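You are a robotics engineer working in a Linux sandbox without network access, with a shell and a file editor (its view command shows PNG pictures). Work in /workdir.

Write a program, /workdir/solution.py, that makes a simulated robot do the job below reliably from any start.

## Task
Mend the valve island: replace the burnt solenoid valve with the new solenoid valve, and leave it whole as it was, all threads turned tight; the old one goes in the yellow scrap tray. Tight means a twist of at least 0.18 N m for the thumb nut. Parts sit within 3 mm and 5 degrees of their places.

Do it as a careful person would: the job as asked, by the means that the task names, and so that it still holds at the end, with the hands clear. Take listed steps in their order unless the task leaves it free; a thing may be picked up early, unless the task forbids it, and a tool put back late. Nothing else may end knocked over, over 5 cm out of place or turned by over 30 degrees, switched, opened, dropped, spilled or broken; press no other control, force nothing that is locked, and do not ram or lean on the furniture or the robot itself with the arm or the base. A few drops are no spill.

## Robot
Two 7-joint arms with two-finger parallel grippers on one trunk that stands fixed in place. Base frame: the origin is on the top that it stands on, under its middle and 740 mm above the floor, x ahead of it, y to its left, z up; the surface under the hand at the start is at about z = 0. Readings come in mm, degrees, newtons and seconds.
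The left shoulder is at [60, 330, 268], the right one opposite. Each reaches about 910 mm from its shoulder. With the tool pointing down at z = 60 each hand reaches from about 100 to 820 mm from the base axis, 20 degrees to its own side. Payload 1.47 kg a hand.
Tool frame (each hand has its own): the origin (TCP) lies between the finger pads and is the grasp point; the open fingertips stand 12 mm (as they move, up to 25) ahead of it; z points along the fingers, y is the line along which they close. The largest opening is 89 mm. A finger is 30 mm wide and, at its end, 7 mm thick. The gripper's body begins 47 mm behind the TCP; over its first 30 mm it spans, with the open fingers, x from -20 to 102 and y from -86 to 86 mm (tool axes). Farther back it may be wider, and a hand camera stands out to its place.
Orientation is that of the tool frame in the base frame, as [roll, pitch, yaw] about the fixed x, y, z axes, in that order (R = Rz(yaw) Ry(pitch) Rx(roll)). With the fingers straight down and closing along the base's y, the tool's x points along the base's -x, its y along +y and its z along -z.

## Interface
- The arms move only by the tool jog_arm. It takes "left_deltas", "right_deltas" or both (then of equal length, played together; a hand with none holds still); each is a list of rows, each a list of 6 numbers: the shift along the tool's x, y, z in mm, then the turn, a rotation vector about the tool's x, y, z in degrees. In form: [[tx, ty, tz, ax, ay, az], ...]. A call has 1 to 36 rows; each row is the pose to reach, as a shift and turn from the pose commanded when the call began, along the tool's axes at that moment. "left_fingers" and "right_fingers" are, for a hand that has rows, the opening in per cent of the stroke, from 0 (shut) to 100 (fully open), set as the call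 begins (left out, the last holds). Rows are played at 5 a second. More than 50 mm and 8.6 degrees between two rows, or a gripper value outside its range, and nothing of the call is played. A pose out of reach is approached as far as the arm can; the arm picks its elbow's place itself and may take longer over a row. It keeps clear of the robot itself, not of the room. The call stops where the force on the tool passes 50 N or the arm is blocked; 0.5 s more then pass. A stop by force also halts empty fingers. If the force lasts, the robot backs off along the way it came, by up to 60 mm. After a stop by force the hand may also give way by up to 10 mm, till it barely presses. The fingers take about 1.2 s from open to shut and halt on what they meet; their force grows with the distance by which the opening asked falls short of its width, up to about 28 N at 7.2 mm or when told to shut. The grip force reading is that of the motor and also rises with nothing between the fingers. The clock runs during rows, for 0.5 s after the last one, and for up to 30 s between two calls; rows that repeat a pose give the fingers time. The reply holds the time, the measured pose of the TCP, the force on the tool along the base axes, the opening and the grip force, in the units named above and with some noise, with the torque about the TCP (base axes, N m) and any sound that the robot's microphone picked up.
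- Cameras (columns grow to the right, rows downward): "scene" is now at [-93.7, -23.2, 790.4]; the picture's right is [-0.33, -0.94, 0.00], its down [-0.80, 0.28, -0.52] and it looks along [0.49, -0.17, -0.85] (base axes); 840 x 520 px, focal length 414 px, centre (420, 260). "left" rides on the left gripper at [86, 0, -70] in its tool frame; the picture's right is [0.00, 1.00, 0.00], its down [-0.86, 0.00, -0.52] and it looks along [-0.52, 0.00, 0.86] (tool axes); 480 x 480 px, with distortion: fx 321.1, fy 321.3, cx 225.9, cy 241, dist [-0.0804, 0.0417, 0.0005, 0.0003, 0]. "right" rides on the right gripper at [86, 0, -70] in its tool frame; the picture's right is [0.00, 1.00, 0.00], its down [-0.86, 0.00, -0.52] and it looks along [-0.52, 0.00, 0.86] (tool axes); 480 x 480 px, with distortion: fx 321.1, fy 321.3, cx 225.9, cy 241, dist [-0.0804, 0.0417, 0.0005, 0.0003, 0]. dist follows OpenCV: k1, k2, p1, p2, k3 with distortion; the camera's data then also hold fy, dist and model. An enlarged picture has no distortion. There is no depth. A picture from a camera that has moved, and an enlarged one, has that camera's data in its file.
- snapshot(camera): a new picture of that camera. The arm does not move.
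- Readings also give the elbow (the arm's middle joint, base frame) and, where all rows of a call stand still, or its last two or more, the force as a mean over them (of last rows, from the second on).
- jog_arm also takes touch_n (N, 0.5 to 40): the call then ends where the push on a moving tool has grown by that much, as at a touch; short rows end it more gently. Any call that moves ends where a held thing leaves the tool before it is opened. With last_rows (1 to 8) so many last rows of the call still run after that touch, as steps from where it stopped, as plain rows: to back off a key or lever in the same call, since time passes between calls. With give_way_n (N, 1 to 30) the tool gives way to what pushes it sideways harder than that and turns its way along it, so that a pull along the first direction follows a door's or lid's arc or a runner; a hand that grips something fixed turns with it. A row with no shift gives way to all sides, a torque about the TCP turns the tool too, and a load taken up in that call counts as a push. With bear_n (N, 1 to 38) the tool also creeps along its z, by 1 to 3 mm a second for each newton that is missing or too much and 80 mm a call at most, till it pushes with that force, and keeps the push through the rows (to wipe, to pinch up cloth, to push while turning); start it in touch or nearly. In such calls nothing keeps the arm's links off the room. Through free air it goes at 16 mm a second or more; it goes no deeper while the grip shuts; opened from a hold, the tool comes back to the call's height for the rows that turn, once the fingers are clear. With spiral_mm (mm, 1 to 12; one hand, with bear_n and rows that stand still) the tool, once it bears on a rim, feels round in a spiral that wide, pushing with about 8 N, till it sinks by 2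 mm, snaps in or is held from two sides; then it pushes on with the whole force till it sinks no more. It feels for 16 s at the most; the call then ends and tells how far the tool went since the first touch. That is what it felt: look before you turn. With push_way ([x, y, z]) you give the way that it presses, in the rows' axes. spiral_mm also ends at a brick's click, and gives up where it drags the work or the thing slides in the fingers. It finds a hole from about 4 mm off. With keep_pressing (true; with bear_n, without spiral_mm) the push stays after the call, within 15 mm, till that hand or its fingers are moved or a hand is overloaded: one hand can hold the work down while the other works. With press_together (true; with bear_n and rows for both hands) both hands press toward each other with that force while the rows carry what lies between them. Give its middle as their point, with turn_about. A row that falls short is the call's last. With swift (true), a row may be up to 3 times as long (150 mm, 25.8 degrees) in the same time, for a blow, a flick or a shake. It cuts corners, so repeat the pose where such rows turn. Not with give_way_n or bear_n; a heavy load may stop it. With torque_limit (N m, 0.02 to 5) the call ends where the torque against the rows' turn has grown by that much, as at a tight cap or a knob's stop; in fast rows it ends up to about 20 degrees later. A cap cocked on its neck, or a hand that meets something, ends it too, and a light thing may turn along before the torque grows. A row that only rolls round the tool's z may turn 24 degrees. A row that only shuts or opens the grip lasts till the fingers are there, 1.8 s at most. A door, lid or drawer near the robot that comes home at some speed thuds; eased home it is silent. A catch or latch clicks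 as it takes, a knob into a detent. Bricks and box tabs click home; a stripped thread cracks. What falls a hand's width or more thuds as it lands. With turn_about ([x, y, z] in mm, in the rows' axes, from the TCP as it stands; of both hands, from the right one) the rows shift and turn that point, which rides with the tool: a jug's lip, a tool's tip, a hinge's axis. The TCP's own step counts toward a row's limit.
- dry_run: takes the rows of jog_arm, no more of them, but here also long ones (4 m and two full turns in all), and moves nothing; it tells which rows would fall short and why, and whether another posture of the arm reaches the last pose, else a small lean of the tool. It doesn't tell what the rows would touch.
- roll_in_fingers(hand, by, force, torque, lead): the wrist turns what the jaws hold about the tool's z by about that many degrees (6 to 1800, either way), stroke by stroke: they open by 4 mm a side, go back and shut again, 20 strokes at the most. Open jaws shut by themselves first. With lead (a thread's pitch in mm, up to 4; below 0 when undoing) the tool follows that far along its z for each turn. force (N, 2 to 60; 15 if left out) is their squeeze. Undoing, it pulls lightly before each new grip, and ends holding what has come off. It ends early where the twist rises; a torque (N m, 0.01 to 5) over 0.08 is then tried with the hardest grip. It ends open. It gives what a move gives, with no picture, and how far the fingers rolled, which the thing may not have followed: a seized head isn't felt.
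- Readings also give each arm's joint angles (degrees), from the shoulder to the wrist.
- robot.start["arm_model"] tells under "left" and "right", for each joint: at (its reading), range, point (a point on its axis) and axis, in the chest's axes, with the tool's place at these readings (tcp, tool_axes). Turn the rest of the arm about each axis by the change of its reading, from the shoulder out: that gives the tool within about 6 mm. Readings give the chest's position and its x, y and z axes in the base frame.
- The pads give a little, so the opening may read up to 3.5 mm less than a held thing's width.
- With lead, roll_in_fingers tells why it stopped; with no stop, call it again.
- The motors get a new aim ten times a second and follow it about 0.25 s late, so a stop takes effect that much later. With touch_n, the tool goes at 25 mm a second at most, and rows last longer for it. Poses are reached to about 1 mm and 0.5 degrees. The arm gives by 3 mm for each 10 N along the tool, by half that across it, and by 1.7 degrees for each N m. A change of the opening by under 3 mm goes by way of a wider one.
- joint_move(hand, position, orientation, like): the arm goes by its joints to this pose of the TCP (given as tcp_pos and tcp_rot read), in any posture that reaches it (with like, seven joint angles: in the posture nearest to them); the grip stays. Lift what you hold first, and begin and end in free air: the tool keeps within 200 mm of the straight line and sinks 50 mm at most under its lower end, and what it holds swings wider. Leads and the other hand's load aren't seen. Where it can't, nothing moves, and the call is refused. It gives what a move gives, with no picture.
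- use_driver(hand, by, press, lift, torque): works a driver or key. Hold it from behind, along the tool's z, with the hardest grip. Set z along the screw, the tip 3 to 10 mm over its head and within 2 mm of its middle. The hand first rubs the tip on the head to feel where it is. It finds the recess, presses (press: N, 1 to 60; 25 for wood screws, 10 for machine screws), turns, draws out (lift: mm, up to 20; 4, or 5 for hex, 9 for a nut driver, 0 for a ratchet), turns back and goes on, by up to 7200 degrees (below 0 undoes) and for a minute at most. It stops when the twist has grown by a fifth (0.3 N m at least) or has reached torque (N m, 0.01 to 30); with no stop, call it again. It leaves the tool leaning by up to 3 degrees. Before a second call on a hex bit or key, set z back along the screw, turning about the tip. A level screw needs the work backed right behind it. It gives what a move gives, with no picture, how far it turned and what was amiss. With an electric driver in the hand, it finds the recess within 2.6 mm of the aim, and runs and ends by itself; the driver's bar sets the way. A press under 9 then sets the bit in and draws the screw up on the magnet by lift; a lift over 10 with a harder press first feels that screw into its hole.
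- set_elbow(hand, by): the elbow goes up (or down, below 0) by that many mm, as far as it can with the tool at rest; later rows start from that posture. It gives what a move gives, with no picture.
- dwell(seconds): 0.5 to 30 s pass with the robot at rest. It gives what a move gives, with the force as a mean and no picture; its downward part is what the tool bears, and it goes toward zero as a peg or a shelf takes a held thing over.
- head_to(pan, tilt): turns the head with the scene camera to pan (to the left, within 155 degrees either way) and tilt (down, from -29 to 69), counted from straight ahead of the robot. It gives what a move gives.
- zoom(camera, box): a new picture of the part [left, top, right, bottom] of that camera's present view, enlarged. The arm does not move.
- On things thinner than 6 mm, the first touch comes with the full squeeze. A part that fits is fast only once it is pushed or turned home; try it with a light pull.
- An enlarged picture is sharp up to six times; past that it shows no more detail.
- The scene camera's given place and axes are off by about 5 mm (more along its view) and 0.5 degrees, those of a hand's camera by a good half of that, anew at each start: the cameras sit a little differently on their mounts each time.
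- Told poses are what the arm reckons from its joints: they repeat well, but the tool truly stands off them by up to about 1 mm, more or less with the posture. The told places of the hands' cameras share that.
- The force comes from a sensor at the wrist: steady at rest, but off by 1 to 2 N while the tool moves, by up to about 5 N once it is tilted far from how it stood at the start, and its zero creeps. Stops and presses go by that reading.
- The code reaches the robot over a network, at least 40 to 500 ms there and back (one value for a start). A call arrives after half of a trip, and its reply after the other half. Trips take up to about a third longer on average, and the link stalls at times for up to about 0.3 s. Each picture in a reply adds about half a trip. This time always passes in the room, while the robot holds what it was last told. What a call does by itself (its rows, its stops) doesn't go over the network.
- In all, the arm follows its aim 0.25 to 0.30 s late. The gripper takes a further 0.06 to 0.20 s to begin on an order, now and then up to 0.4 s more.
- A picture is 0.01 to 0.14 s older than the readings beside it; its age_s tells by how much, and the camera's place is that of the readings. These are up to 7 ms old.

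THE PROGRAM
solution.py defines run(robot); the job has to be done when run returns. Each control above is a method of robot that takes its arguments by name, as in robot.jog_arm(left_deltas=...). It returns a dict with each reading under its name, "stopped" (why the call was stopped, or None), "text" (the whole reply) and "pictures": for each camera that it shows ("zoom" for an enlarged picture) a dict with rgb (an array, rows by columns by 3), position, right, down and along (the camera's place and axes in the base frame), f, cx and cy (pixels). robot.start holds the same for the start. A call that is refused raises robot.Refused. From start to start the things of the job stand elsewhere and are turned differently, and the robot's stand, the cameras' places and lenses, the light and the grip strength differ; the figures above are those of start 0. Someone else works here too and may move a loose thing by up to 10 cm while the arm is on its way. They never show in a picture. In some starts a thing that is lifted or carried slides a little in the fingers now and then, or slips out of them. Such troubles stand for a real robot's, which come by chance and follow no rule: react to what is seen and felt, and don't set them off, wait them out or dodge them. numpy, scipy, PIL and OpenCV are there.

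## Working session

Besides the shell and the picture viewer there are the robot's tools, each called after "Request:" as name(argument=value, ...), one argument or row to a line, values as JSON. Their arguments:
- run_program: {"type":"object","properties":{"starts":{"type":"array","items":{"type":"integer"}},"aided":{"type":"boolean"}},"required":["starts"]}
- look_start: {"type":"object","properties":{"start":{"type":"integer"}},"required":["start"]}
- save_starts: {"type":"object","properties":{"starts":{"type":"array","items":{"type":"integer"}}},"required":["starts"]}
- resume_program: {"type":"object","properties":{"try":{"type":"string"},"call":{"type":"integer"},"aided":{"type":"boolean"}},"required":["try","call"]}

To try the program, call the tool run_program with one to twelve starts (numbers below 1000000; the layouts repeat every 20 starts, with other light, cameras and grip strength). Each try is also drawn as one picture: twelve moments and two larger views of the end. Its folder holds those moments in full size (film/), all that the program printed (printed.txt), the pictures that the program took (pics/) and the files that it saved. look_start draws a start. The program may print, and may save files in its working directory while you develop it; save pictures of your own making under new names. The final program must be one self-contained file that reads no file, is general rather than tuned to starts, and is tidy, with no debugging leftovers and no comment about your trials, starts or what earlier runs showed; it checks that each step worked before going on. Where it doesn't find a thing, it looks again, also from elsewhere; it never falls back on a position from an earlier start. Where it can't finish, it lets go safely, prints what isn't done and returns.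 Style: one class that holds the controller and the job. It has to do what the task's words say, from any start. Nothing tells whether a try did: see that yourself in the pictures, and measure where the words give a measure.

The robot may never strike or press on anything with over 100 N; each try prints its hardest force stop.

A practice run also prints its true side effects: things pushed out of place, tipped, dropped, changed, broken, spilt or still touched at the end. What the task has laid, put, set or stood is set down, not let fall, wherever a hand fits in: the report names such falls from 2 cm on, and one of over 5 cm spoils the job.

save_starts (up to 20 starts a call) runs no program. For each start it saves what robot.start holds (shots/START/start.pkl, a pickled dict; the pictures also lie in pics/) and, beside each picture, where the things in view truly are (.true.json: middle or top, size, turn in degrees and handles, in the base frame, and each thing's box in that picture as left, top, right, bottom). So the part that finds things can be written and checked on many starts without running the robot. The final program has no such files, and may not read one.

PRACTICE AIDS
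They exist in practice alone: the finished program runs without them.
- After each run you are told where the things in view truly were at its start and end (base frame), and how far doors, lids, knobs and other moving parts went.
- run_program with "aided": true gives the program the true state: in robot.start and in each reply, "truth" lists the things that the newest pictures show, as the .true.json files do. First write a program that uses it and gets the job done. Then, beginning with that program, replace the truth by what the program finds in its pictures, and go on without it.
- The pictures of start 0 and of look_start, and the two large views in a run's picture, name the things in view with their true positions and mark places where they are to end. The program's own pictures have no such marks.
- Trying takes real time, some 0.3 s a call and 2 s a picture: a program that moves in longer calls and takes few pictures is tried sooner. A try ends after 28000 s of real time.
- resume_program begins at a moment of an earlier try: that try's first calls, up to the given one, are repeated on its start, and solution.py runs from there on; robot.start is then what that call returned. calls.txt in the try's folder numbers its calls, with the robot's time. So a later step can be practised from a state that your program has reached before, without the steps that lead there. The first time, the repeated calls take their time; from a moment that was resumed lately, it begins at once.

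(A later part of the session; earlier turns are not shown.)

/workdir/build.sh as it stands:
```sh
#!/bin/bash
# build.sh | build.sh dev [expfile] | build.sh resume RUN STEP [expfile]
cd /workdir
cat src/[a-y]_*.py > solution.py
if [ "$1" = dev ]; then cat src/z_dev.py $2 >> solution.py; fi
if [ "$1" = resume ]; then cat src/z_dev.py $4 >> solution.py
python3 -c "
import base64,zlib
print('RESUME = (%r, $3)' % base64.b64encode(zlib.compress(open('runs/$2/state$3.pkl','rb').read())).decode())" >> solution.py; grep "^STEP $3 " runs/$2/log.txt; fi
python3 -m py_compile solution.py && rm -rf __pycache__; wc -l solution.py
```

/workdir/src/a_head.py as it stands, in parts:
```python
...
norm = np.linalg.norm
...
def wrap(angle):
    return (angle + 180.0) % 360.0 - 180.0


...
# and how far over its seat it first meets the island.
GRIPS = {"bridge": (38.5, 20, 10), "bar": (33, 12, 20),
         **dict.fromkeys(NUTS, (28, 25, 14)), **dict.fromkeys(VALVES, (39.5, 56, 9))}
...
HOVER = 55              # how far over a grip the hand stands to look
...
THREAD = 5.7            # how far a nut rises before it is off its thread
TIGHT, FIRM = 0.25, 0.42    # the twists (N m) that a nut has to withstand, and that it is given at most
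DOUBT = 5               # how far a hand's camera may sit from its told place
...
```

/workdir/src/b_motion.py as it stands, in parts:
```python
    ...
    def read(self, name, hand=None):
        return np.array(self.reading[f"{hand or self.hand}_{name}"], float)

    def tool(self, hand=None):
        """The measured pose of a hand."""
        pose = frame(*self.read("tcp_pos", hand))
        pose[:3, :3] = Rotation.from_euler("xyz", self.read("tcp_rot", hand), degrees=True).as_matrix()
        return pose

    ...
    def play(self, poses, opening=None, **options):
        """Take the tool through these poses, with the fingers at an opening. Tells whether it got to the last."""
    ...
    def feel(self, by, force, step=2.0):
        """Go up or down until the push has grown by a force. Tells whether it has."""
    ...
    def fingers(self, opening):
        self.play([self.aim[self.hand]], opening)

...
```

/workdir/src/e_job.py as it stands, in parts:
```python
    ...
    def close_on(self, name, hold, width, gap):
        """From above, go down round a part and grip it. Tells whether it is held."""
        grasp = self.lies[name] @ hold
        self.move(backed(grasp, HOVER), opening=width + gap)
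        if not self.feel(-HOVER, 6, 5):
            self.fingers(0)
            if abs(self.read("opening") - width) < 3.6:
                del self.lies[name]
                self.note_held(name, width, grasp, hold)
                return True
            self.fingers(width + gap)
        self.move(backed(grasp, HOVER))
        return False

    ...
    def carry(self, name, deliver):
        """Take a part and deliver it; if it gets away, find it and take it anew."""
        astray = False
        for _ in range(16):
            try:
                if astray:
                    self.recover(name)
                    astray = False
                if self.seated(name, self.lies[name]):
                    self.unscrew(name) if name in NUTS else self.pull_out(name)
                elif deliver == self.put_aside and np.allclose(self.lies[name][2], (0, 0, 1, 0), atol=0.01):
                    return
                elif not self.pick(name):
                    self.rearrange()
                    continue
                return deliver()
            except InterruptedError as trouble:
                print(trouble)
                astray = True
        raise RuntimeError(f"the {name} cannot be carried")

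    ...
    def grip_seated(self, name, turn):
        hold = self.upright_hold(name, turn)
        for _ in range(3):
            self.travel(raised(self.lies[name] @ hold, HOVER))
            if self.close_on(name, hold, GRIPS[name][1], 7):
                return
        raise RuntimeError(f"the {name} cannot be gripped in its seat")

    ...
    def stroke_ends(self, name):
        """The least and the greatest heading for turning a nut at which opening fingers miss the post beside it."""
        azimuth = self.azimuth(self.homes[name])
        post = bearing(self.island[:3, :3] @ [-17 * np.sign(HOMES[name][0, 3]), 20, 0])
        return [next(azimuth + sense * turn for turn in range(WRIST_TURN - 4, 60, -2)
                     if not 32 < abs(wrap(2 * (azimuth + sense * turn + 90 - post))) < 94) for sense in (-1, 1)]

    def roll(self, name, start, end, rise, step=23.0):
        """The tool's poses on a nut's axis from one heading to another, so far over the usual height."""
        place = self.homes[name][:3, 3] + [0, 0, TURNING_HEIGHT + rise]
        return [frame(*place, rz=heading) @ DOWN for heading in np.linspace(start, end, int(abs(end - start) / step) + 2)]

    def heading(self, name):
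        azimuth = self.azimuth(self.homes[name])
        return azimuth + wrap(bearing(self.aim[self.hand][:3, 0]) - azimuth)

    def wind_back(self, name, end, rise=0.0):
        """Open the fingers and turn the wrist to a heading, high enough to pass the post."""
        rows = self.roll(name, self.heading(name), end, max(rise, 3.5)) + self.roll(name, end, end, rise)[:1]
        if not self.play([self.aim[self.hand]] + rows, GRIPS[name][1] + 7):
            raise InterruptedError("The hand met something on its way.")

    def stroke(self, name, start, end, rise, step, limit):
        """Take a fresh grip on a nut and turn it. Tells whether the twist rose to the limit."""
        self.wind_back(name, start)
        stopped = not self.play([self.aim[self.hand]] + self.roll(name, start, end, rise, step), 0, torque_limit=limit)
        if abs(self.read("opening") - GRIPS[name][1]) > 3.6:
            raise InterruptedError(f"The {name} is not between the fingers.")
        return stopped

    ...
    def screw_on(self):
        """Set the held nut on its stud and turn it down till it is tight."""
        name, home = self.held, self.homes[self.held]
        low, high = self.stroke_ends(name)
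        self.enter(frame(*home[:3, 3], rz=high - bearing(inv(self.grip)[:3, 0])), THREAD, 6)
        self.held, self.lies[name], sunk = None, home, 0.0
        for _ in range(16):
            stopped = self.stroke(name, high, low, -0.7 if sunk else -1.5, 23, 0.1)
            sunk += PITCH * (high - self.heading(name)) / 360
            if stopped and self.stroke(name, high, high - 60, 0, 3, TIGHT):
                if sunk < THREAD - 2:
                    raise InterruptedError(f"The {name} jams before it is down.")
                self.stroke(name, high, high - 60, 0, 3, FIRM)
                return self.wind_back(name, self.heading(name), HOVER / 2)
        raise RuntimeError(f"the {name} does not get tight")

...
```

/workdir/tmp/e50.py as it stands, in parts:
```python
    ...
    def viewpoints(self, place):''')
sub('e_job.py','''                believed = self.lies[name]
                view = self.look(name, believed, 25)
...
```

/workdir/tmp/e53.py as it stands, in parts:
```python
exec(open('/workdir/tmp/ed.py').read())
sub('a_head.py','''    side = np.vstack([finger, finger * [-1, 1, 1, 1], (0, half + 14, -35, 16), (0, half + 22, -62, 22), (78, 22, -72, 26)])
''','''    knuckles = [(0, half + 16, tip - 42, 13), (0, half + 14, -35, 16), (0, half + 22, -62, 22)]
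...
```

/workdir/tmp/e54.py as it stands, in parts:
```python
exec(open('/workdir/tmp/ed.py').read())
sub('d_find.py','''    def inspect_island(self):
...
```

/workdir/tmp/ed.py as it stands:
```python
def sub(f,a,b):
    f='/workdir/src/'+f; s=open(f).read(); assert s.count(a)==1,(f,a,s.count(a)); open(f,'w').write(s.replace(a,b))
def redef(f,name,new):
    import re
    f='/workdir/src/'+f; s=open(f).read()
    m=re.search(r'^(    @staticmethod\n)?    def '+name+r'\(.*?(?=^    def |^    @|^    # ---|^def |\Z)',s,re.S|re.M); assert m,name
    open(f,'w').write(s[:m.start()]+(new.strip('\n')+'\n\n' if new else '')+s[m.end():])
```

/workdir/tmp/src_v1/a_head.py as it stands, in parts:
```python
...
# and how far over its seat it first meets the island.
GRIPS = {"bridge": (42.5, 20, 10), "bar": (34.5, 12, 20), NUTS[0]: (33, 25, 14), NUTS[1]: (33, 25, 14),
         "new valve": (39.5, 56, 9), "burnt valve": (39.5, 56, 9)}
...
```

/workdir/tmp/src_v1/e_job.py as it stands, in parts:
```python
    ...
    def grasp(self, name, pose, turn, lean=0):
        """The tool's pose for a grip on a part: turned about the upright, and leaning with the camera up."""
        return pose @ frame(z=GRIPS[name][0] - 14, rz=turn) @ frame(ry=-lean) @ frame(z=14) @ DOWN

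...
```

```bash
cd /workdir && cat > tmp/e1.py <<'EOF'
exec(open('tmp/ed.py').read())
sub('a_head.py','"bar": (33, 12, 20)','"bar": (34.5, 12, 20)')
sub('e_job.py','''        if not self.feel(-HOVER, 6, 5):
            self.fingers(0)
''','''        self.feel(-HOVER, 6, 5)
        if self.tool()[2, 3] < grasp[2, 3] + 3:
            self.fingers(0)
''')
sub('e_job.py','''        """Set the held nut on its stud and turn it down till it is tight."""
''','''        """Set the held nut on its stud and turn it down till it is tight.

        A stroke ends at the first peak of the twist, so the firm one is given several times.
        """
''')
sub('e_job.py','''        for _ in range(16):
            stopped = self.stroke(''','''        for _ in range(20):
            stopped = self.stroke(''')
sub('e_job.py','''                self.stroke(name, high, high - 60, 0, 3, FIRM)
''','''                for _ in range(3):
                    self.stroke(name, high, high - 60, 0, 3, FIRM)
''')
sub('a_head.py','TIGHT, FIRM = 0.25, 0.42 ','TIGHT, FIRM = 0.25, 0.45 ')
EOF
python3 tmp/e1.py && cat > tmp/x_twist.py <<'EOF'


DevBase = Dev
class Dev(DevBase):
    """practice only: after a nut is done, turns it on in small steps and notes the steady twist and its true turn"""
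    def screw_on(s):
        name = s.held
        super().screw_on()
        low, high = s.stroke_ends(name)
        s.wind_back(name, high)
        s.play([s.aim[s.hand]] * 4); zero = s.read("ft_torque")[2]
        def yaw():
            return [t["yaw"] for t in s.reading.get("truth") or [] if t["name"] == "thumb nut" and norm(t["centre"][:2] - s.tool()[:2, 3]) < 20]
        out = [f"open {yaw()}"]; first = yaw()
        s.fingers(0)
        for k in np.arange(0, 50, 1.5):
            s.play([s.roll(name, high - k, high - k, 0)[0]] * 5)
            out.append(f"{s.read('ft_torque')[2] - zero:.2f}/{(yaw() or [0])[0]:.0f}")
            if first and yaw() and abs(wrap(yaw()[0] - first[0])) >= 4: break
        s.log.write(f"     TWIST {name} " + " ".join(out) + "\n")
        s.wind_back(name, s.heading(name), HOVER / 2)
EOF
./build.sh dev tmp/x_twist.py
```

```text
1627 solution.py
```

Request:
run_program(
  starts=[312,300,307,317],
  aided=true,
)

```text
start 312: the program ran to its end; ended at 1638 s after 492 calls; force stops 0; side effects: none; picture: runs/043_start312/film.png
truly, at the start (base frame, mm): clamp bar middle [317.0, 150.0, 69.0], turned -135.0 degrees; solenoid valve middle [371.0, 187.0, 50.0], turned -135.0 degrees; solenoid valve middle [348.0, 164.0, 50.0], turned -135.0 degrees; solenoid valve middle [325.0, 141.0, 50.0], turned -135.0 degrees; new solenoid valve middle [421.0, 329.0, 25.0], turned -49.0 degrees; solenoid valve middle [280.0, 96.0, 50.0], turned -135.0 degrees; thumb nut middle [396.0, 229.0, 72.0], turned -135.0 degrees; thumb nut middle [238.0, 71.0, 72.0], turned -135.0 degrees; contact bridge middle [337.0, 129.0, 78.0], turned -135.0 degrees; burnt solenoid valve middle [303.0, 119.0, 50.0], turned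 -135.0 degrees; yellow scrap tray top [120.0, -78.0, 4.0], turned -135.0 degrees; leaflet middle [564.0, 69.0, 133.0], turned -123.0 degrees; valve holder middle [523.0, 325.0, 8.0], turned -135.0 degrees; scrap tray middle [120.0, -78.0, 15.0], turned -135.0 degrees
truly, at the end (base frame, mm): clamp bar middle [317.0, 149.0, 69.0], turned -135.0 degrees; solenoid valve middle [371.0, 187.0, 50.0], turned -135.0 degrees; solenoid valve middle [348.0, 164.0, 50.0], turned -135.0 degrees; solenoid valve middle [325.0, 141.0, 50.0], turned -135.0 degrees; new solenoid valve middle [303.0, 119.0, 50.0], turned -135.0 degrees; solenoid valve middle [280.0, 96.0, 50.0], turned -135.0 degrees; thumb nut middle [396.0, 229.0, 72.0], turned -120.0 degrees; thumb nut middle [238.0, 71.0, 72.0], turned -158.0 degrees; contact bridge middle [357.0, 255.0, 14.0], turned -133.0 degrees; burnt solenoid valve middle [121.0, -78.0, 29.0], turned 45.0 degrees; yellow scrap tray top [120.0, -78.0, 4.0], turned -135.0 degrees; leaflet middle [564.0, 69.0, 133.0], turned -123.0 degrees; scrap tray middle [120.0, -78.0, 15.0], turned -135.0 degrees; valve holder middle [523.0, 325.0, 8.0], turned -135.0 degrees
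The bar slipped out of the fingers.
The bridge slipped out of the fingers.
Stopped: the bridge is nowhere to be seen. Not done: plug the contact bridge on.

start 300: the program ran to its end; ended at 694 s after 347 calls; force stops 0; side effects: none; picture: runs/043_start300/film.png
truly, at the start (base frame, mm): clamp bar middle [310.0, -143.0, 69.0], turned -45.0 degrees; solenoid valve middle [273.0, -89.0, 50.0], turned -45.0 degrees; solenoid valve middle [296.0, -112.0, 50.0], turned -45.0 degrees; solenoid valve middle [318.0, -134.0, 50.0], turned -45.0 degrees; new solenoid valve middle [271.0, 51.0, 25.0], turned -10.0 degrees; solenoid valve middle [363.0, -180.0, 50.0], turned -45.0 degrees; thumb nut middle [231.0, -64.0, 72.0], turned -45.0 degrees; thumb nut middle [389.0, -222.0, 72.0], turned -45.0 degrees; contact bridge middle [330.0, -122.0, 78.0], turned -45.0 degrees; burnt solenoid valve middle [341.0, -157.0, 50.0], turned -45.0 degrees; yellow scrap tray top [537.0, -340.0, 4.0], turned -45.0 degrees; leaflet middle [485.0, 79.0, 133.0], turned -44.0 degrees; scrap tray middle [537.0, -340.0, 15.0], turned -45.0 degrees; valve holder middle [134.0, 64.0, 8.0], turned -45.0 degrees
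truly, at the end (base frame, mm): clamp bar middle [310.0, -142.0, 69.0], turned -45.0 degrees; solenoid valve middle [273.0, -89.0, 50.0], turned -45.0 degrees; solenoid valve middle [296.0, -112.0, 50.0], turned -45.0 degrees; solenoid valve middle [318.0, -134.0, 50.0], turned -45.0 degrees; new solenoid valve middle [341.0, -157.0, 50.0], turned -45.0 degrees; solenoid valve middle [363.0, -180.0, 50.0], turned -45.0 degrees; thumb nut middle [231.0, -64.0, 72.0], turned -68.0 degrees; thumb nut middle [389.0, -222.0, 72.0], turned -22.0 degrees; contact bridge middle [330.0, -122.0, 78.0], turned -45.0 degrees; burnt solenoid valve middle [538.0, -339.0, 29.0], turned 135.0 degrees; yellow scrap tray top [537.0, -340.0, 4.0], turned -45.0 degrees; leaflet middle [485.0, 79.0, 133.0], turned -44.0 degrees; valve holder middle [134.0, 64.0, 8.0], turned -45.0 degrees; scrap tray middle [537.0, -340.0, 15.0], turned -45.0 degrees

start 307: the program ran to its end; ended at 741 s after 344 calls; force stops 0; side effects: none; picture: runs/043_start307/film.png
truly, at the start (base frame, mm): clamp bar middle [368.0, -220.0, 69.0], turned -90.0 degrees; solenoid valve middle [380.0, -156.0, 50.0], turned -90.0 degrees; solenoid valve middle [380.0, -188.0, 50.0], turned -90.0 degrees; solenoid valve middle [380.0, -220.0, 50.0], turned -90.0 degrees; new solenoid valve middle [277.0, -83.0, 25.0], turned -32.0 degrees; solenoid valve middle [380.0, -284.0, 50.0], turned -90.0 degrees; thumb nut middle [368.0, -108.0, 72.0], turned -90.0 degrees; thumb nut middle [368.0, -332.0, 72.0], turned -90.0 degrees; contact bridge middle [397.0, -220.0, 78.0], turned -90.0 degrees; burnt solenoid valve middle [380.0, -252.0, 50.0], turned -90.0 degrees; yellow scrap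 tray top [390.0, -520.0, 4.0], turned -90.0 degrees; leaflet middle [629.0, -117.0, 133.0], turned -98.0 degrees; valve holder middle [390.0, 50.0, 8.0], turned -90.0 degrees; scrap tray middle [390.0, -520.0, 15.0], turned -90.0 degrees
truly, at the end (base frame, mm): clamp bar middle [369.0, -220.0, 69.0], turned -90.0 degrees; solenoid valve middle [380.0, -156.0, 50.0], turned -90.0 degrees; solenoid valve middle [380.0, -188.0, 50.0], turned -90.0 degrees; solenoid valve middle [380.0, -220.0, 50.0], turned -90.0 degrees; new solenoid valve middle [380.0, -252.0, 50.0], turned -90.0 degrees; solenoid valve middle [380.0, -284.0, 50.0], turned -90.0 degrees; thumb nut middle [368.0, -108.0, 72.0], turned 4.0 degrees; thumb nut middle [368.0, -332.0, 72.0], turned -106.0 degrees; contact bridge middle [397.0, -220.0, 78.0], turned -90.0 degrees; burnt solenoid valve middle [390.0, -520.0, 29.0], turned 90.0 degrees; yellow scrap tray top [390.0, -520.0, 4.0], turned -90.0 degrees; leaflet middle [629.0, -117.0, 133.0], turned -98.0 degrees; valve holder middle [390.0, 50.0, 8.0], turned -90.0 degrees; scrap tray middle [390.0, -520.0, 15.0], turned -90.0 degrees

start 317: the program ran to its end; ended at 779 s after 379 calls; force stops 0; side effects: none; picture: runs/043_start317/film.png
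truly, at the start (base frame, mm): clamp bar middle [345.0, -108.0, 69.0], turned -45.0 degrees; solenoid valve middle [308.0, -54.0, 50.0], turned -45.0 degrees; solenoid valve middle [331.0, -76.0, 50.0], turned -45.0 degrees; solenoid valve middle [354.0, -99.0, 50.0], turned -45.0 degrees; new solenoid valve middle [230.0, 38.0, 25.0], turned -61.0 degrees; solenoid valve middle [399.0, -144.0, 50.0], turned -45.0 degrees; thumb nut middle [266.0, -28.0, 72.0], turned -45.0 degrees; thumb nut middle [424.0, -187.0, 72.0], turned -45.0 degrees; contact bridge middle [366.0, -87.0, 78.0], turned -45.0 degrees; burnt solenoid valve middle [376.0, -122.0, 50.0], turned -45.0 degrees; yellow scrap tray top [573.0, -304.0, 4.0], turned -45.0 degrees; leaflet middle [560.0, 57.0, 133.0], turned -40.0 degrees; scrap tray middle [573.0, -304.0, 15.0], turned -45.0 degrees; valve holder middle [170.0, 99.0, 8.0], turned -45.0 degrees
truly, at the end (base frame, mm): clamp bar middle [345.0, -107.0, 69.0], turned -45.0 degrees; solenoid valve middle [308.0, -54.0, 50.0], turned -45.0 degrees; solenoid valve middle [331.0, -76.0, 50.0], turned -45.0 degrees; solenoid valve middle [354.0, -99.0, 50.0], turned -45.0 degrees; new solenoid valve middle [376.0, -122.0, 50.0], turned -45.0 degrees; solenoid valve middle [399.0, -144.0, 50.0], turned -45.0 degrees; thumb nut middle [266.0, -28.0, 72.0], turned -49.0 degrees; thumb nut middle [424.0, -187.0, 72.0], turned -72.0 degrees; contact bridge middle [366.0, -87.0, 78.0], turned -45.0 degrees; burnt solenoid valve middle [572.0, -304.0, 29.0], turned 135.0 degrees; yellow scrap tray top [573.0, -304.0, 4.0], turned -45.0 degrees; leaflet middle [560.0, 57.0, 133.0], turned -40.0 degrees; valve holder middle [170.0, 99.0, 8.0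], turned -45.0 degrees; scrap tray middle [573.0, -304.0, 15.0], turned -45.0 degrees
The nut at A slipped out of the fingers.
```

```bash
cd /workdir && grep -h TWIST runs/043*/log.txt; grep -n "STEP\|FAILED\|slipped\|left the tool" runs/043_start312/log.txt | cut -c1-250; awk '/^STEP 11/{f=1} f' runs/043_start312/log.txt | cut -c1-230 | head -190
```

```text
     TWIST nut at A open [-64.0] -0.07/-64 -0.12/-64 -0.01/-64 -0.11/-64 -0.15/-64 -0.05/-64 0.12/-64 0.14/-64 0.21/-64 0.26/-65 0.29/-65 0.37/-66 0.24/-66 0.19/-67 0.32/-67 0.29/-67 0.25/-68
     TWIST nut at E open [-18.0] 0.11/-18 0.31/-18 0.22/-18 0.18/-19 0.19/-19 0.18/-19 0.20/-19 0.13/-19 0.23/-20 0.13/-20 0.15/-20 0.19/-20 0.16/-20 0.09/-20 0.06/-20 0.09/-20 0.05/-20 0.04/-20 0.00/-20 0.01/-20 -0.03/-20 -0.07/-20 -0.06/-20 0.06/-20 0.15/-20 0.13/-20 0.18/-20 0.20/-21 0.20/-21 0.20/-22
     TWIST nut at A open [7.0] -0.16/7 -0.10/7 -0.14/8 -0.06/8 0.06/8 0.10/8 0.26/7 0.30/7 0.24/6 0.31/6 0.25/5 0.24/5 0.34/4 0.22/4 0.25/3
     TWIST nut at E open [-102.0] 0.12/-102 0.26/-102 0.14/-103 0.18/-103 0.20/-103 0.27/-103 0.18/-104 0.13/-104 0.16/-104 0.18/-104 0.12/-104 0.13/-104 0.07/-104 0.10/-105 0.12/-105 0.13/-105 -0.01/-105 0.09/-105 -0.01/-105 0.05/-105 -0.05/-104 -0.11/-104 -0.12/-104 -0.07/-104 -0.01/-104 0.13/-104 0.24/-105 0.23/-105 0.31/-105 0.38/-106
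     TWIST nut at A open [-116.0] 0.02/-116 0.17/-116 0.25/-116 0.16/-117 0.17/-117 0.15/-117 0.17/-117 0.10/-117 0.07/-118 0.18/-118 0.13/-118 0.10/-118 0.05/-118 0.05/-118 0.03/-118 0.07/-118 -0.01/-118 -0.05/-118 -0.01/-118 -0.03/-118 -0.06/-118 -0.14/-118 0.03/-118 0.11/-118 0.25/-118 0.24/-118 0.33/-119 0.23/-119 0.30/-120
     TWIST nut at E open [-154.0] 0.10/-154 0.18/-154 0.23/-154 0.19/-155 0.20/-155 0.20/-155 0.16/-155 0.23/-156 0.18/-156 0.15/-156 0.14/-156 0.11/-156 0.11/-156 0.06/-156 0.07/-156 0.07/-156 0.07/-156 0.02/-156 -0.07/-156 -0.05/-156 -0.08/-156 -0.07/-156 0.09/-156 0.13/-156 0.25/-156 0.29/-157 0.27/-157 0.32/-158
     TWIST nut at A open [-45.0] 0.02/-45 0.24/-45 0.20/-45 0.19/-46 0.21/-46 0.20/-46 0.27/-46 0.25/-47 0.21/-47 0.23/-47 0.17/-47 0.12/-47 0.13/-47 0.16/-47 0.16/-47 0.05/-47 0.06/-47 0.03/-47 0.02/-47 0.01/-47 0.02/-47 -0.10/-47 -0.08/-47 -0.01/-47 0.14/-47 0.28/-47 0.26/-48 0.27/-48 0.28/-49
     TWIST nut at E open [-68.0] 0.10/-68 0.31/-68 0.31/-68 0.22/-69 0.18/-69 0.18/-69 0.25/-70 0.25/-70 0.20/-70 0.23/-70 0.23/-71 0.12/-71 0.13/-71 0.14/-71 0.16/-71 0.09/-71 0.15/-71 0.12/-71 0.06/-71 0.06/-71 0.03/-71 -0.01/-71 -0.02/-71 -0.02/-71 -0.07/-71 -0.05/-71 -0.04/-71 0.05/-71 0.12/-71 0.34/-71 0.41/-72
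1:STEP 0 after call 0
39:STEP 1 after call 27
63:STEP 2 after call 43
105:STEP 3 after call 79
145:STEP 4 after call 113
192:STEP 5 after call 147
196:STEP 6 after call 149
222:STEP 7 after call 166
250:STEP 8 after call 187
273:STEP 9 after call 203
355:STEP 10 after call 277
437:STEP 11 after call 351
449:#360 t780 plug_in/enter/travel/reach/swing l  [  0.6  29.5 135.1] h-0.1 t0.1 F[ 0.  -0.3  0. ] Tz0.03 op0.0 held[-102.   76.   97.] tilt180 stopped (left hand): the held thing left the tool; the commanded pose is now the measured one
701:FAILED RuntimeError('the bridge is nowhere to be seen') go:1580 <lambda>:1460 carry:1275 recover:1263 search:1570 search:843
STEP 11 after call 351
#352 t767 pick/approach/reach/swing l  [-108.7 -131.5   93.1] h-0.1 t0.0 F[ 0.  -0.1  0. ] Tz0.03 op31.7 
     grasp bridge left hold[ 0.   0.  38.5] z[ 0. -0. -1.] y[ 0. -1.  0.] w20 gap22 fit True
#353 pick/verify/muted/look left [0, 0, 461, 461]
     verify bridge left d[-0.5 -0.3  0.   0.   0.  -0. ] at [-109.2 -131.4    0. ] x[ 1. -0.  0.] z[0. 0. 1.] err[ 0.3 -0.3  0.1]
#354 t770 pick/close_on/move l {'fingers': 47.33} [-108.6 -131.4   93.1] h-0.1 t0.0 F[ 0.1 -0.3  0.1] Tz0.03 op41.6 
#355 t773 pick/close_on/feel l {'touch_n': 6} [-108.7 -131.5   38.7] h-0.1 t0.0 F[-0.1 -0.1  0.3] Tz0.03 op41.6 
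#356 t775 pick/close_on/fingers l {'fingers': 0} [-108.8 -131.4   38.8] h-0.1 t0.0 F[-0.3 -0.1  0.8] Tz0.07 op20.0 
#357 pick/close_on/note_held/look left [0, 0, 480, 480]
     pose bridge 0.93 d[-0.3 -0.3 -0.3 -0.  -0.1  0. ] at [-109.5 -131.7   -0.3] x[ 1. -0.  0.] z[-0.  0.  1.] err[-0.7  0.1 -0.2] truetilt0
#358 t776 pick/move l  [-108.6 -131.5   63.6] h-0.1 t0.0 F[-0.   0.1 -0.8] Tz0.03 op20.0 held[ 0.  0. -0.] tilt0 
#359 t778 plug_in/enter/travel/reach/move l  [-108.9 -131.4  115.4] h-0.1 t0.0 F[ 0.1 -0.1 -0.9] Tz0.03 op20.0 held[-0. -0. -0.] tilt0 
#360 t780 plug_in/enter/travel/reach/swing l  [  0.6  29.5 135.1] h-0.1 t0.1 F[ 0.  -0.3  0. ] Tz0.03 op0.0 held[-102.   76.   97.] tilt180 stopped (left hand): the held thing left the tool; the commanded pose is now the measured 
#361 t781 recover/fingers l {'fingers': 30.67} [  0.5  29.4 134.9] h-0.1 t0.1 F[-0.1 -0.2  0.1] Tz0.03 op26.8 
#362 t783 recover/feel l {'touch_n': 15} [  0.6  29.4 165.5] h-0.1 t0.1 F[-0.1  0.1 -0.1] Tz0.03 op26.8 
#363 t785 recover/fingers l {'fingers': 99.56} [  0.6  29.4 165.4] h-0.1 t0.1 F[ 0.1 -0.1 -0.1] Tz0.03 op88.0 
#364 t788 recover/search/viewpoints/reach/swing l  [  6.8 -10.3 226.3] h99.1 t9.9 F[-0.1 -0.1  0.1] Tz0.02 op88.0 
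#365 recover/search/recognise/look left [0, 0, 480, 480]
     cpu 12.1
#366 recover/search/recognise/look left [54, 50, 398, 394]
     ident1 bridge 0.40 d[ 57.1  18.6   5.7  62.2  99.8 -96.3] at [-9.4 31.9 65.4] x[ 0.98 -0.01 -0.21] z[ 0.21 -0.08  0.98] err[96.1 77.1 65.2] truetilt180
     cpu 10.0
#367 recover/search/recognise/look left [49, 63, 363, 377]
     ident1 bridge 0.38 d[ 23.7  14.8 -15.8  37.  101.7 -95.2] at [-27.5  15.1  98.8] x[-0.98 -0.19 -0.06] z[ 0.04  0.1  -0.99] err[75.7 62.8 70.8] truetilt180
     cpu 10.2
#368 recover/search/recognise/look left [53, 50, 364, 361]
     ident1 bridge 0.38 d[-51.9 -13.3  31.5  -8.3  12.5 104.5] at [-9.4 31.7 65.5] x[ 0.98 -0.02 -0.21] z[ 0.21 -0.08  0.97] err[96.2 76.9 65.2] truetilt180
     cpu 9.8
#369 recover/search/recognise/look left [64, 68, 345, 348]
     ident1 bridge 0.32 d[ -42.2  -16.3   88.5 -100.4 -147.8   -6.6] at [-23.   10.5  88.5] x[0.97 0.22 0.06] z[ 0.07 -0.04 -1.  ] err[80.5 56.3 60.4] truetilt180
     cpu 7.2
#370 recover/search/recognise/look left [90, 63, 398, 371]
     ident1 bridge 0.42 d[-39.4  47.2 -17.7  57.9 -80.7  78. ] at [52.7 10.9 91.2] x[-0.98  0.2   0.03] z[-0.02  0.06 -1.  ] err[155.   58.1  63.1] truetilt180
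     cpu 8.0
#371 recover/search/recognise/look left [83, 0, 480, 396]
     ident1 bridge 0.35 d[  16.8  -60.2    5.3  -84.6 -144.8   53.5] at [115.3  60.1  79.3] x[-0.97  0.02 -0.23] z[ 0.19 -0.55 -0.81] err[220.5  98.6  53.9] truetilt180
     cpu 8.8
#372 t859 recover/search/viewpoints/reach/swing l  [ 30.7  54.8 226.9] h-140.8 t9.9 F[ 0.  -0.3  0.2] Tz0.02 op88.0 
#373 recover/search/recognise/look left [0, 0, 480, 480]
     cpu 13.1
#374 recover/search/recognise/look left [0, 0, 420, 420]
     ident1 bridge 0.41 d[-30.7  48.6  18.4 -96.9 145.8  -5.8] at [19.  19.3 78.4] x[-0.99  0.11 -0.03] z[ 0.02 -0.1  -0.99] err[121.9  64.1  50.4] truetilt180
     cpu 10.5
#375 recover/search/recognise/look left [0, 0, 395, 395]
     ident1 bridge 0.40 d[ 48.6 -29.1 -19.2 -62.9  76.9  87.7] at [24.5 15.5 99.1] x[ 0.99 -0.14 -0.03] z[-0.04 -0.11 -0.99] err[126.5  60.3  71.1] truetilt180
     cpu 10.4
#376 recover/search/recognise/look left [103, 47, 467, 411]
     ident1 bridge 0.39 d[  33.1    4.2  -50.   -17.8 -118.1  118.1] at [-10.2 121.   10. ] x[ 0.28 -0.96  0.  ] z[0.96 0.28 0.  ] err[105.9 171.2  -4. ] truetilt180
     cpu 12.3
#377 recover/search/recognise/look left [109, 17, 480, 387]
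     ident1 bridge 0.41 d[ -0.4 -56.9  74.    0.    0.  -70.6] at [-48.2 131.3  28.2] x[-0.55  0.84  0.  ] z[ 0.  0. -1.] err[ 54.4 177.6   0.1] truetilt180
     cpu 13.0
#378 recover/search/recognise/look left [0, 0, 391, 391]
     ident1 bridge 0.38 d[ 44.6  30.3  24.2   3.3  -5.5 -34.4] at [17.7 20.9 78. ] x[-0.99  0.13 -0.07] z[ 0.06 -0.09 -0.99] err[121.2  65.9  50. ] truetilt180
     cpu 10.4
#379 recover/search/recognise/look left [12, 0, 347, 335]
     ident1 bridge 0.45 d[-54.1  28.   52.4 -66.1 156.   -0.9] at [-47.9  16.6  52.4] x[-0.97 -0.18 -0.17] z[ 0.18 -0.05 -0.98] err[57.1 62.1 24.6] truetilt180
     cpu 9.3
#380 t946 recover/search/viewpoints/reach/swing l  [-37.6  43.4 226.6] h-20.8 t10.1 F[-0.4 -0.1 -0.2] Tz0.04 op88.0 
#381 recover/search/recognise/look left [0, 0, 480, 480]
     cpu 15.8
#382 recover/search/recognise/look left [118, 0, 480, 361]
     ident1 bridge 0.35 d[ -41.6  -17.2   67.3 -134.3  109.2   -5.2] at [-23.2  14.9 101.3] x[-0.99 -0.16 -0.03] z[ 0.05 -0.12 -0.99] err[80.  59.4 73.3] truetilt180
     cpu 10.7
#383 recover/search/recognise/look left [128, 0, 480, 351]
     ident1 bridge 0.37 d[ 51.9 -23.1  22.2 -71.5  76.   85.1] at [-22.   11.   93.1] x[0.97 0.22 0.06] z[ 0.09 -0.14 -0.99] err[81.9 55.3 65.2] truetilt180
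     cpu 10.4
#384 recover/search/recognise/look left [76, 0, 480, 403]
     ident1 bridge 0.37 d[ 42.4  32.4 -25.2  72.2 -48.2  59. ] at [-31.5  12.2 102.4] x[0.98 0.16 0.15] z[ 0.14  0.02 -0.99] err[73.1 58.7 74.4] truetilt180
     cpu 9.9
#385 recover/search/recognise/look left [0, 23, 352, 376]
     ident1 bridge 0.40 d[ 46.2 -55.8   1.4  89.9  -4.1   4.1] at [-53.5 129.1  28.2] x[-0.58  0.82  0.  ] z[ 0.  0. -1.] err[ 49.1 175.4   0.1] truetilt180
     cpu 12.7
#386 recover/search/recognise/look left [15, 75, 379, 438]
     ident1 bridge 0.45 d[ 51.7 -20.   74.    0.   -0.  118. ] at [-53.9 128.4  28.2] x[ 0.57 -0.82  0.  ] z[-0. -0. -1.] err[ 48.6 174.7   0.1] truetilt180
     cpu 11.2
#387 t1021 recover/search/examine/reach/swing l  [-45.3  92.9 221.1] h103.9 t10.0 F[-0.3 -0.  -0.3] Tz0.02 op88.0 
#388 recover/search/examine/look left [83, 5, 360, 282]
#389 t1024 recover/search/examine/reach/swing l  [-80.5 103.  220.7] h-136.0 t10.1 F[-0.4 -0.2  0. ] Tz0.03 op88.0 
#390 recover/search/examine/look left [83, 13, 362, 292]
#391 t1030 recover/search/examine/reach/swing l  [-19.  118.6 220.8] h-16.0 t10.1 F[-0.1 -0.1 -0.3] Tz0.02 op88.0 
#392 recover/search/examine/look left [121, 20, 358, 257]
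     ident3 bridge 0.30 d[  13.3  -27.9    0.    -0.     0.  -117.1] at [-23.5 133.6  28.2] x[0.47 0.88 0.  ] z[ 0. -0. -1.] err[ 79.1 179.9   0.1] truetilt180
     cpu 22.2
#393 recover/search/recognise/look scene [0, 0, 840, 520]
     cpu 6.1
#394 recover/search/recognise/look scene [297, 127, 406, 237]
     ident1 bridge 0.44 d[-54.6 -13.3  37.1  29.7 175.    7.8] at [ 7.8 22.4 65.1] x[ 1.   -0.    0.02] z[-0.02  0.09  1.  ] err[110.   70.   65.1] truetilt180
     cpu 9.6
#395 recover/search/recognise/look scene [328, 127, 444, 242]
     ident1 bridge 0.47 d[  33.   -74.    11.4 -179.7    0.   -10.3] at [ -2.8 127.7  10. ] x[-0.54  0.84  0.  ] z[-0.84 -0.54  0.  ] err[ 87.9 166.4  -4. ] truetilt180
     cpu 13.1
#396 t1084 recover/search/examine/reach/swing l  [  1.7  91.8 211.9] h97.5 t10.2 F[-0.5  0.1 -0.1] Tz0.02 op88.0 
#397 recover/search/examine/look left [65, 19, 339, 293]
#398 t1088 recover/search/examine/reach/swing l  [-32.2 106.  211.9] h-142.5 t10.0 F[-0.4 -0.1 -0.3] Tz0.03 op88.0 
#399 recover/search/examine/look left [74, 0, 375, 300]
#400 t1093 recover/search/examine/reach/swing l  [ 31.  114.1 211.5] h-22.4 t9.9 F[-0.6 -0.4  0. ] Tz0.01 op88.0 
#401 recover/search/examine/look left [136, 36, 374, 274]
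     ident3 bridge 0.29 d[ 16.2 -18.2  19.4  -6.5 124.2 124.2] at [-27.8 130.9  28.2] x[ 0.62 -0.78  0.  ] z[-0. -0. -1.] err[ 74.7 177.2   0.1] truetilt180
     cpu 27.9
#402 t1124 recover/search/viewpoints/overlook/reach/swing l  [ -2.4  15.9 310.1] h100.0 t20.0 F[-0.4 -0.7 -0.3] Tz-0.01 op88.0 
#403 recover/search/recognise/look left [0, 0, 480, 480]
     cpu 14.4
#404 recover/search/recognise/look left [110, 141, 370, 401]
     ident1 bridge 0.43 d[-37.3  -9.5  30.4 -66.9  79.2  86.3] at [29.8 12.9 93.5] x[-0.98  0.18  0.04] z[-0.02  0.12 -0.99] err[132.1  60.9  65.5] truetilt180
     cpu 10.1
#405 recover/search/recognise/look left [91, 142, 324, 376]
     ident1 bridge 0.40 d[-43.7 -58.1   8.2 -62.6 -77.1 -73. ] at [-24.8  14.9 102.1] x[0.98 0.18 0.  ] z[-0.01  0.06 -1.  ] err[77.7 62.  74. ] truetilt180
     cpu 9.7
#406 recover/search/recognise/look left [45, 129, 303, 387]
     ident1 bridge 0.40 d[-43.1  17.7  -6.1  62.9  79.1 -86.3] at [-24.6  14.5 101.7] x[ 0.98  0.18 -0.  ] z[-0.02  0.08 -1.  ] err[77.8 62.  73.7] truetilt180
     cpu 10.6
#407 recover/search/recognise/look left [126, 148, 358, 381]
     ident1 bridge 0.37 d[ -55.    -0.5   10.  -129.3   -2.   122.7] at [24.2 25.9 43.5] x[1.   0.   0.04] z[-0.    1.    0.01] err[126.7  86.3  29.6] truetilt180
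     cpu 9.8
#408 recover/search/recognise/look left [135, 3, 396, 264]
     ident1 bridge 0.38 d[-31.3 -32.3   9.9  -4.   -2.2 111.5] at [-28.7  98.9  92.3] x[ 0.62 -0.78  0.03] z[-0.03 -0.06 -1.  ] err[ 73.5 144.3  64.2] truetilt180
     cpu 14.4
#409 recover/search/recognise/look left [121, 0, 388, 266]
     ident1 bridge 0.38 d[ -14.7   47.4  -23.7   35.  -104.6  107.1] at [-28.7  98.5  91.4] x[ 0.62 -0.78  0.01] z[ 0.02  0.   -1.  ] err[ 74.3 144.8  63.3] truetilt180
     cpu 14.2
#410 t1210 recover/search/viewpoints/overlook/reach/swing l  [-231.3 -144.6  309.8] h150.0 t19.8 F[-0.3 -0.   0.1] Tz0.03 op88.0 
#411 recover/search/recognise/look left [0, 0, 480, 480]
     cpu 8.5
#412 recover/search/recognise/look left [348, 256, 480, 387]
     ident1 bridge 0.42 d[  37.8    0.6   12.6    5.8 -173.5   -8.8] at [ 18.7 112.8  86.6] x[-0.26 -0.96  0.1 ] z[-0.13 -0.07 -0.99] err[119.5 158.1  58.6] truetilt180
     cpu 9.3
#413 recover/search/recognise/look left [291, 252, 480, 441]
     ident1 bridge 0.44 d[  0.9  58.3 -15.2 -10.7   2.5 -50.6] at [ 24.6 107.7 103.4] x[-0.36 -0.93 -0.04] z[-0.15  0.1  -0.98] err[125.  155.4  75.5] truetilt180
     cpu 8.2
#414 recover/search/recognise/look left [362, 273, 480, 390]
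     ident1 bridge 0.42 d[-1.1  3.9 -0.7  6.8  0.8 -2.6] at [ 30.2  92.4 102.9] x[-0.57 -0.82  0.02] z[ 0.09 -0.08 -0.99] err[134.  137.5  74.9] truetilt180
     cpu 8.6
#415 recover/search/recognise/look left [347, 218, 480, 351]
     ident1 bridge 0.44 d[ 37.7  13.8  -3.    0.6 -11.  150.6] at [ 13.9 119.   91.2] x[-0.12 -0.99 -0.04] z[-0.13  0.06 -0.99] err[114.6 166.1  63.3] truetilt180
     cpu 8.8
#416 recover/search/recognise/look left [311, 256, 480, 424]
     ident1 bridge 0.40 d[-24.7 -49.7 -41.1  -3.   -6.5 132.2] at [ 18.8 107.1 103.3] x[-0.34 -0.94  0.  ] z[-0.09  0.03 -1.  ] err[120.1 153.8  75.3] truetilt180
     cpu 9.0
#417 recover/search/recognise/look left [363, 272, 480, 388]
     ident1 bridge 0.45 d[-85.4   5.7  30.7  -8.5   8.5 -59.7] at [ 4.8 19.6 64.7] x[ 1.    0.02 -0.05] z[0.05 0.19 0.98] err[108.   68.6  64.5] truetilt180
     cpu 8.3
#418 t1275 recover/search/examine/reach/swing l  [ -1.1  54.9 239.1] h98.8 t10.1 F[-0.4 -0.2 -0.1] Tz0.07 op88.0 
#419 recover/search/examine/look left [57, 16, 388, 347]
#420 t1279 recover/search/examine/reach/swing l  [-23.7  -3.3 239.3] h-141.4 t10.0 F[-0.5 -0.1 -0.1] Tz0.04 op88.0 
#421 recover/search/examine/look left [119, 41, 377, 299]
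#422 t1284 recover/search/examine/reach/swing l  [ 38.8   6.3 239.2] h-21.5 t10.0 F[-0.4 -0.   0.1] Tz0.04 op88.0 
#423 recover/search/examine/look left [57, 14, 356, 312]
     ident3 bridge 0.27 d[ -23.7  -30.7   26.8 -160.6    8.3   -7.7] at [-16.6  -6.   98.1] x[ 1.   -0.07  0.05] z[ 0.05  0.13 -0.99] err[86.8 42.2 70.2] truetilt180
     cpu 26.5
#424 t1314 recover/search/viewpoints/overlook/reach/swing l  [-254.7 -422.5  309.6] h-159.8 t20.2 F[-0.1 -0.1  0.2] Tz0.04 op88.0 
#425 recover/search/recognise/look left [0, 0, 480, 480]
#426 recover/search/recognise/look left [348, 360, 468, 480]
     ident1 bridge 0.06 d[ 53.8 -21.4  45.    2.9  -0.9  73.7] at [-55.6 -59.4  45. ] x[ 0.26 -0.96  0.04] z[-0.04  0.03  1.  ] err[ 46.4 -12.7  45. ] truetilt180
#427 recover/search/recognise/look left [313, 333, 460, 480]
     ident1 bridge 0.55 d[ 19.7 -47.2  28.2 155.3 -91.   -0. ] at [  62.4 -113.3   28.2] x[ 0.32 -0.95  0.  ] z[-0. -0. -1.] err[165.  -67.1   0.1] truetilt180
#428 t1325 recover/search/examine/reach/swing l  [ 64.4 -76.9 220.9] h87.7 t10.0 F[-0.4  0.1  0. ] Tz0.06 op88.0 
#429 recover/search/examine/look left [82, 1, 348, 267]
#430 t1328 recover/search/examine/reach/swing l  [  29.9 -130.5  220.8] h-152.1 t9.9 F[-0.4 -0.1 -0.1] Tz0.04 op88.0 
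#431 recover/search/examine/look left [84, 14, 362, 293]
#432 t1333 recover/search/examine/reach/swing l  [  93.5 -132.7  221. ] h-32.1 t9.9 F[-0.5  0.1  0. ] Tz0.03 op88.0 
#433 recover/search/examine/look left [120, 22, 356, 258]
     ident3 bridge 0.39 d[-56.5 -30.8  -0.    0.   -0.  113.1] at [ 73.2 -49.9  28.2] x[-1.    0.07  0.  ] z[ 0.  0. -1.] err[175.8  -3.6   0.1] truetilt180
     cpu 10.7
#434 t1347 recover/search/viewpoints/park/travel/reach/swing l  [-200.  -193.3  590.3] h155.7 t0.1 F[-0.4 -0.1  0.3] Tz0.04 op88.0 
#435 recover/search/recognise/look scene [0, 0, 840, 520]
     cpu 3.6
#436 recover/search/recognise/look scene [320, 122, 435, 238]
     ident1 bridge 0.43 d[-12.7 -29.6  74.   -0.   -0.    8.9] at [  9.1 127.5  28.2] x[ 0.63 -0.77  0.  ] z[-0. -0. -1.] err[111.7 173.8   0.1] truetilt180
     cpu 11.1
#437 recover/search/recognise/look scene [296, 109, 419, 233]
     ident1 bridge 0.37 d[ -21.1  -41.1   41.4  -15.4 -116.1  112.2] at [-94.8  83.7  60.8] x[-0.17 -0.98 -0.09] z[-0.99  0.17  0.02] err[ -6.1 132.3  47. ] truetilt180
     cpu 8.1
#438 recover/search/recognise/look scene [320, 120, 432, 231]
     ident1 bridge 0.44 d[  -5.9  -41.8   48.3    1.7  126.5 -126.5] at [  8.6 127.5  28.2] x[ 0.63 -0.78  0.  ] z[-0. -0. -1.] err[111.2 173.8   0.1] truetilt180
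     cpu 9.1
#439 recover/search/recognise/look scene [336, 139, 448, 250]
     ident1 bridge 0.45 d[ 12.8  -4.2 -46.3   4.2  -2.8  79.1] at [ 40.  103.8 108.5] x[-0.62 -0.78 -0.08] z[ 0.07  0.05 -1.  ] err[143.5 150.7  80.4] truetilt180
     cpu 8.9
#440 t1390 recover/search/examine/reach/swing l  [ 39.1 140.5 261. ] h92.0 t10.2 F[-0.2 -0.2  0. ] Tz0.05 op88.0 
#441 recover/search/examine/look left [121, 34, 368, 281]
#442 t1394 recover/search/examine/reach/swing l  [  9.   84.3 261. ] h-148.1 t10.2 F[-0.5 -0.2 -0.2] Tz0.03 op88.0 
#443 recover/search/examine/look left [66, 8, 363, 305]
#444 t1399 recover/search/examine/reach/swing l  [ 72.2  86.8 260.6] h-27.8 t10.2 F[-0.4 -0.2  0. ] Tz0.02 op88.0 
#445 recover/search/examine/look left [62, 17, 374, 330]
     ident3 bridge 0.36 d[-34.1   8.5  83.   -2.1   4.1 -21.5] at [ 60.  139.5  28.2] x[-0.29 -0.96  0.  ] z[-0.  0. -1.] err[162.5 185.8   0.1] truetilt180
     cpu 24.8
#446 t1425 recover/search/viewpoints/head_round l {'pan': 0, 'tilt': 58} [ 72.   86.8 260.6] h-27.8 t10.2 F[-0.5 -0.5 -0.2] Tz0.01 op88.0 
#447 recover/search/viewpoints/head_round scene None
#448 recover/search/recognise/look scene [0, 0, 840, 520]
```

View /workdir/runs/043_start312/film.png

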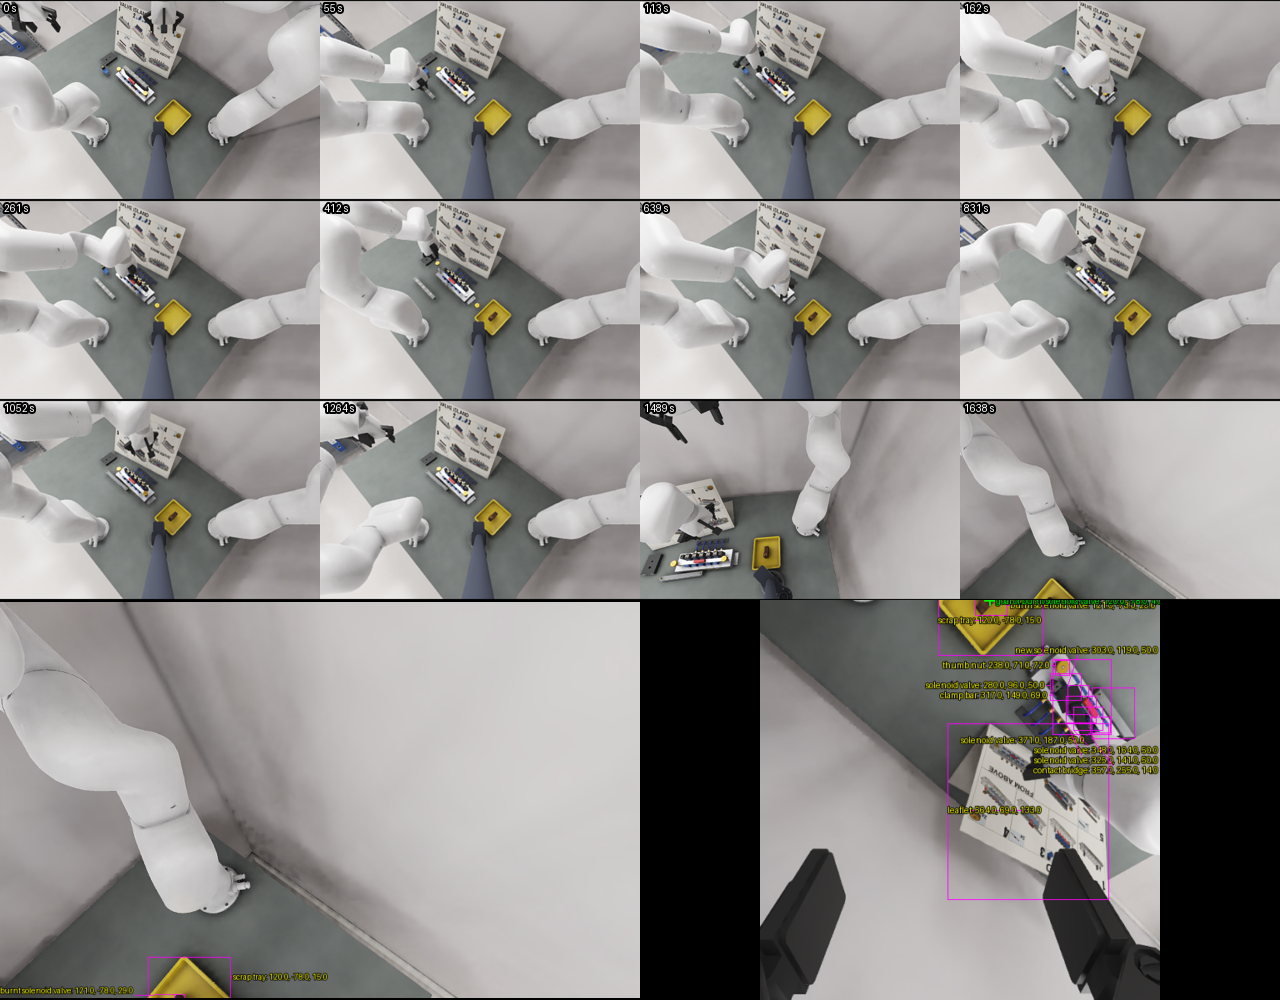

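```bash
cd /workdir && cat tmp/pv.py tmp/st.py; ls tmp/*.py; python3 tmp/pv.py 043_start312 365 373 381 403 411 435
```

```text
# pv.py RUN n n n ... : montage of recorded views (overlay if there is one)
import sys,os
exec(open('/workdir/tmp/vt.py').read())
run=sys.argv[1]; ims=[]
for n in sys.argv[2:]:
    if ':' in n: run,n=n.split(':')
    f=f'/workdir/runs/{run}/f{int(n):03d}.jpg'
    if os.path.exists(f): im=cv2.imread(f)
    else:
        p=pickle.load(open(f'/workdir/runs/{run}/v{int(n):03d}.pkl','rb')); im=cv2.imdecode(p['rgb'],1)[:,:,::-1].copy(); cv2.putText(im,n,(5,20),0,.6,(0,0,255),2)
    k=480/max(im.shape[:2]); ims.append(cv2.resize(im,None,fx=k,fy=k,interpolation=cv2.INTER_AREA))
sheet(ims,min(4,len(ims)),float(os.environ.get('S',.8)))
exec(open('/workdir/tmp/vt.py').read())
import re
def state(run,step):
    s=ValveIslandMender(FakeRobot(0)); st=pickle.load(open(f'/workdir/runs/{run}/state{step}.pkl','rb'))
    s.robot.start=st.pop('start'); s.reading=st.pop('was'); s.__dict__.update(st)
    return s
tmp/base.py
tmp/base2.py
tmp/cal0.py
tmp/e1.py
tmp/e2.py
tmp/e3.py
tmp/e4.py
tmp/e50.py
tmp/e51.py
tmp/e52.py
tmp/e53.py
tmp/e54.py
tmp/ed.py
tmp/exp1.py
tmp/exp_pole.py
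tmp/f1.py
tmp/final_037.py
tmp/kin.py
tmp/lg.py
tmp/margins.py
tmp/margins2.py
tmp/mont.py
tmp/pv.py
tmp/st.py
tmp/t1.py
tmp/t10.py
tmp/t11.py
tmp/t12.py
tmp/t2.py
tmp/t20.py
tmp/t21.py
tmp/t22.py
tmp/t23.py
tmp/t24.py
tmp/t25.py
tmp/t3.py
tmp/t4.py
tmp/t40.py
tmp/t41.py
tmp/t42.py
tmp/t5.py
tmp/t6.py
tmp/t7.py
tmp/t8.py
tmp/t9.py
tmp/tab.py
tmp/tbl.py
tmp/vt.py
tmp/x_drop.py
tmp/x_move.py
tmp/x_stand.py
tmp/x_survey.py
tmp/x_tight.py
tmp/x_twist.py
```

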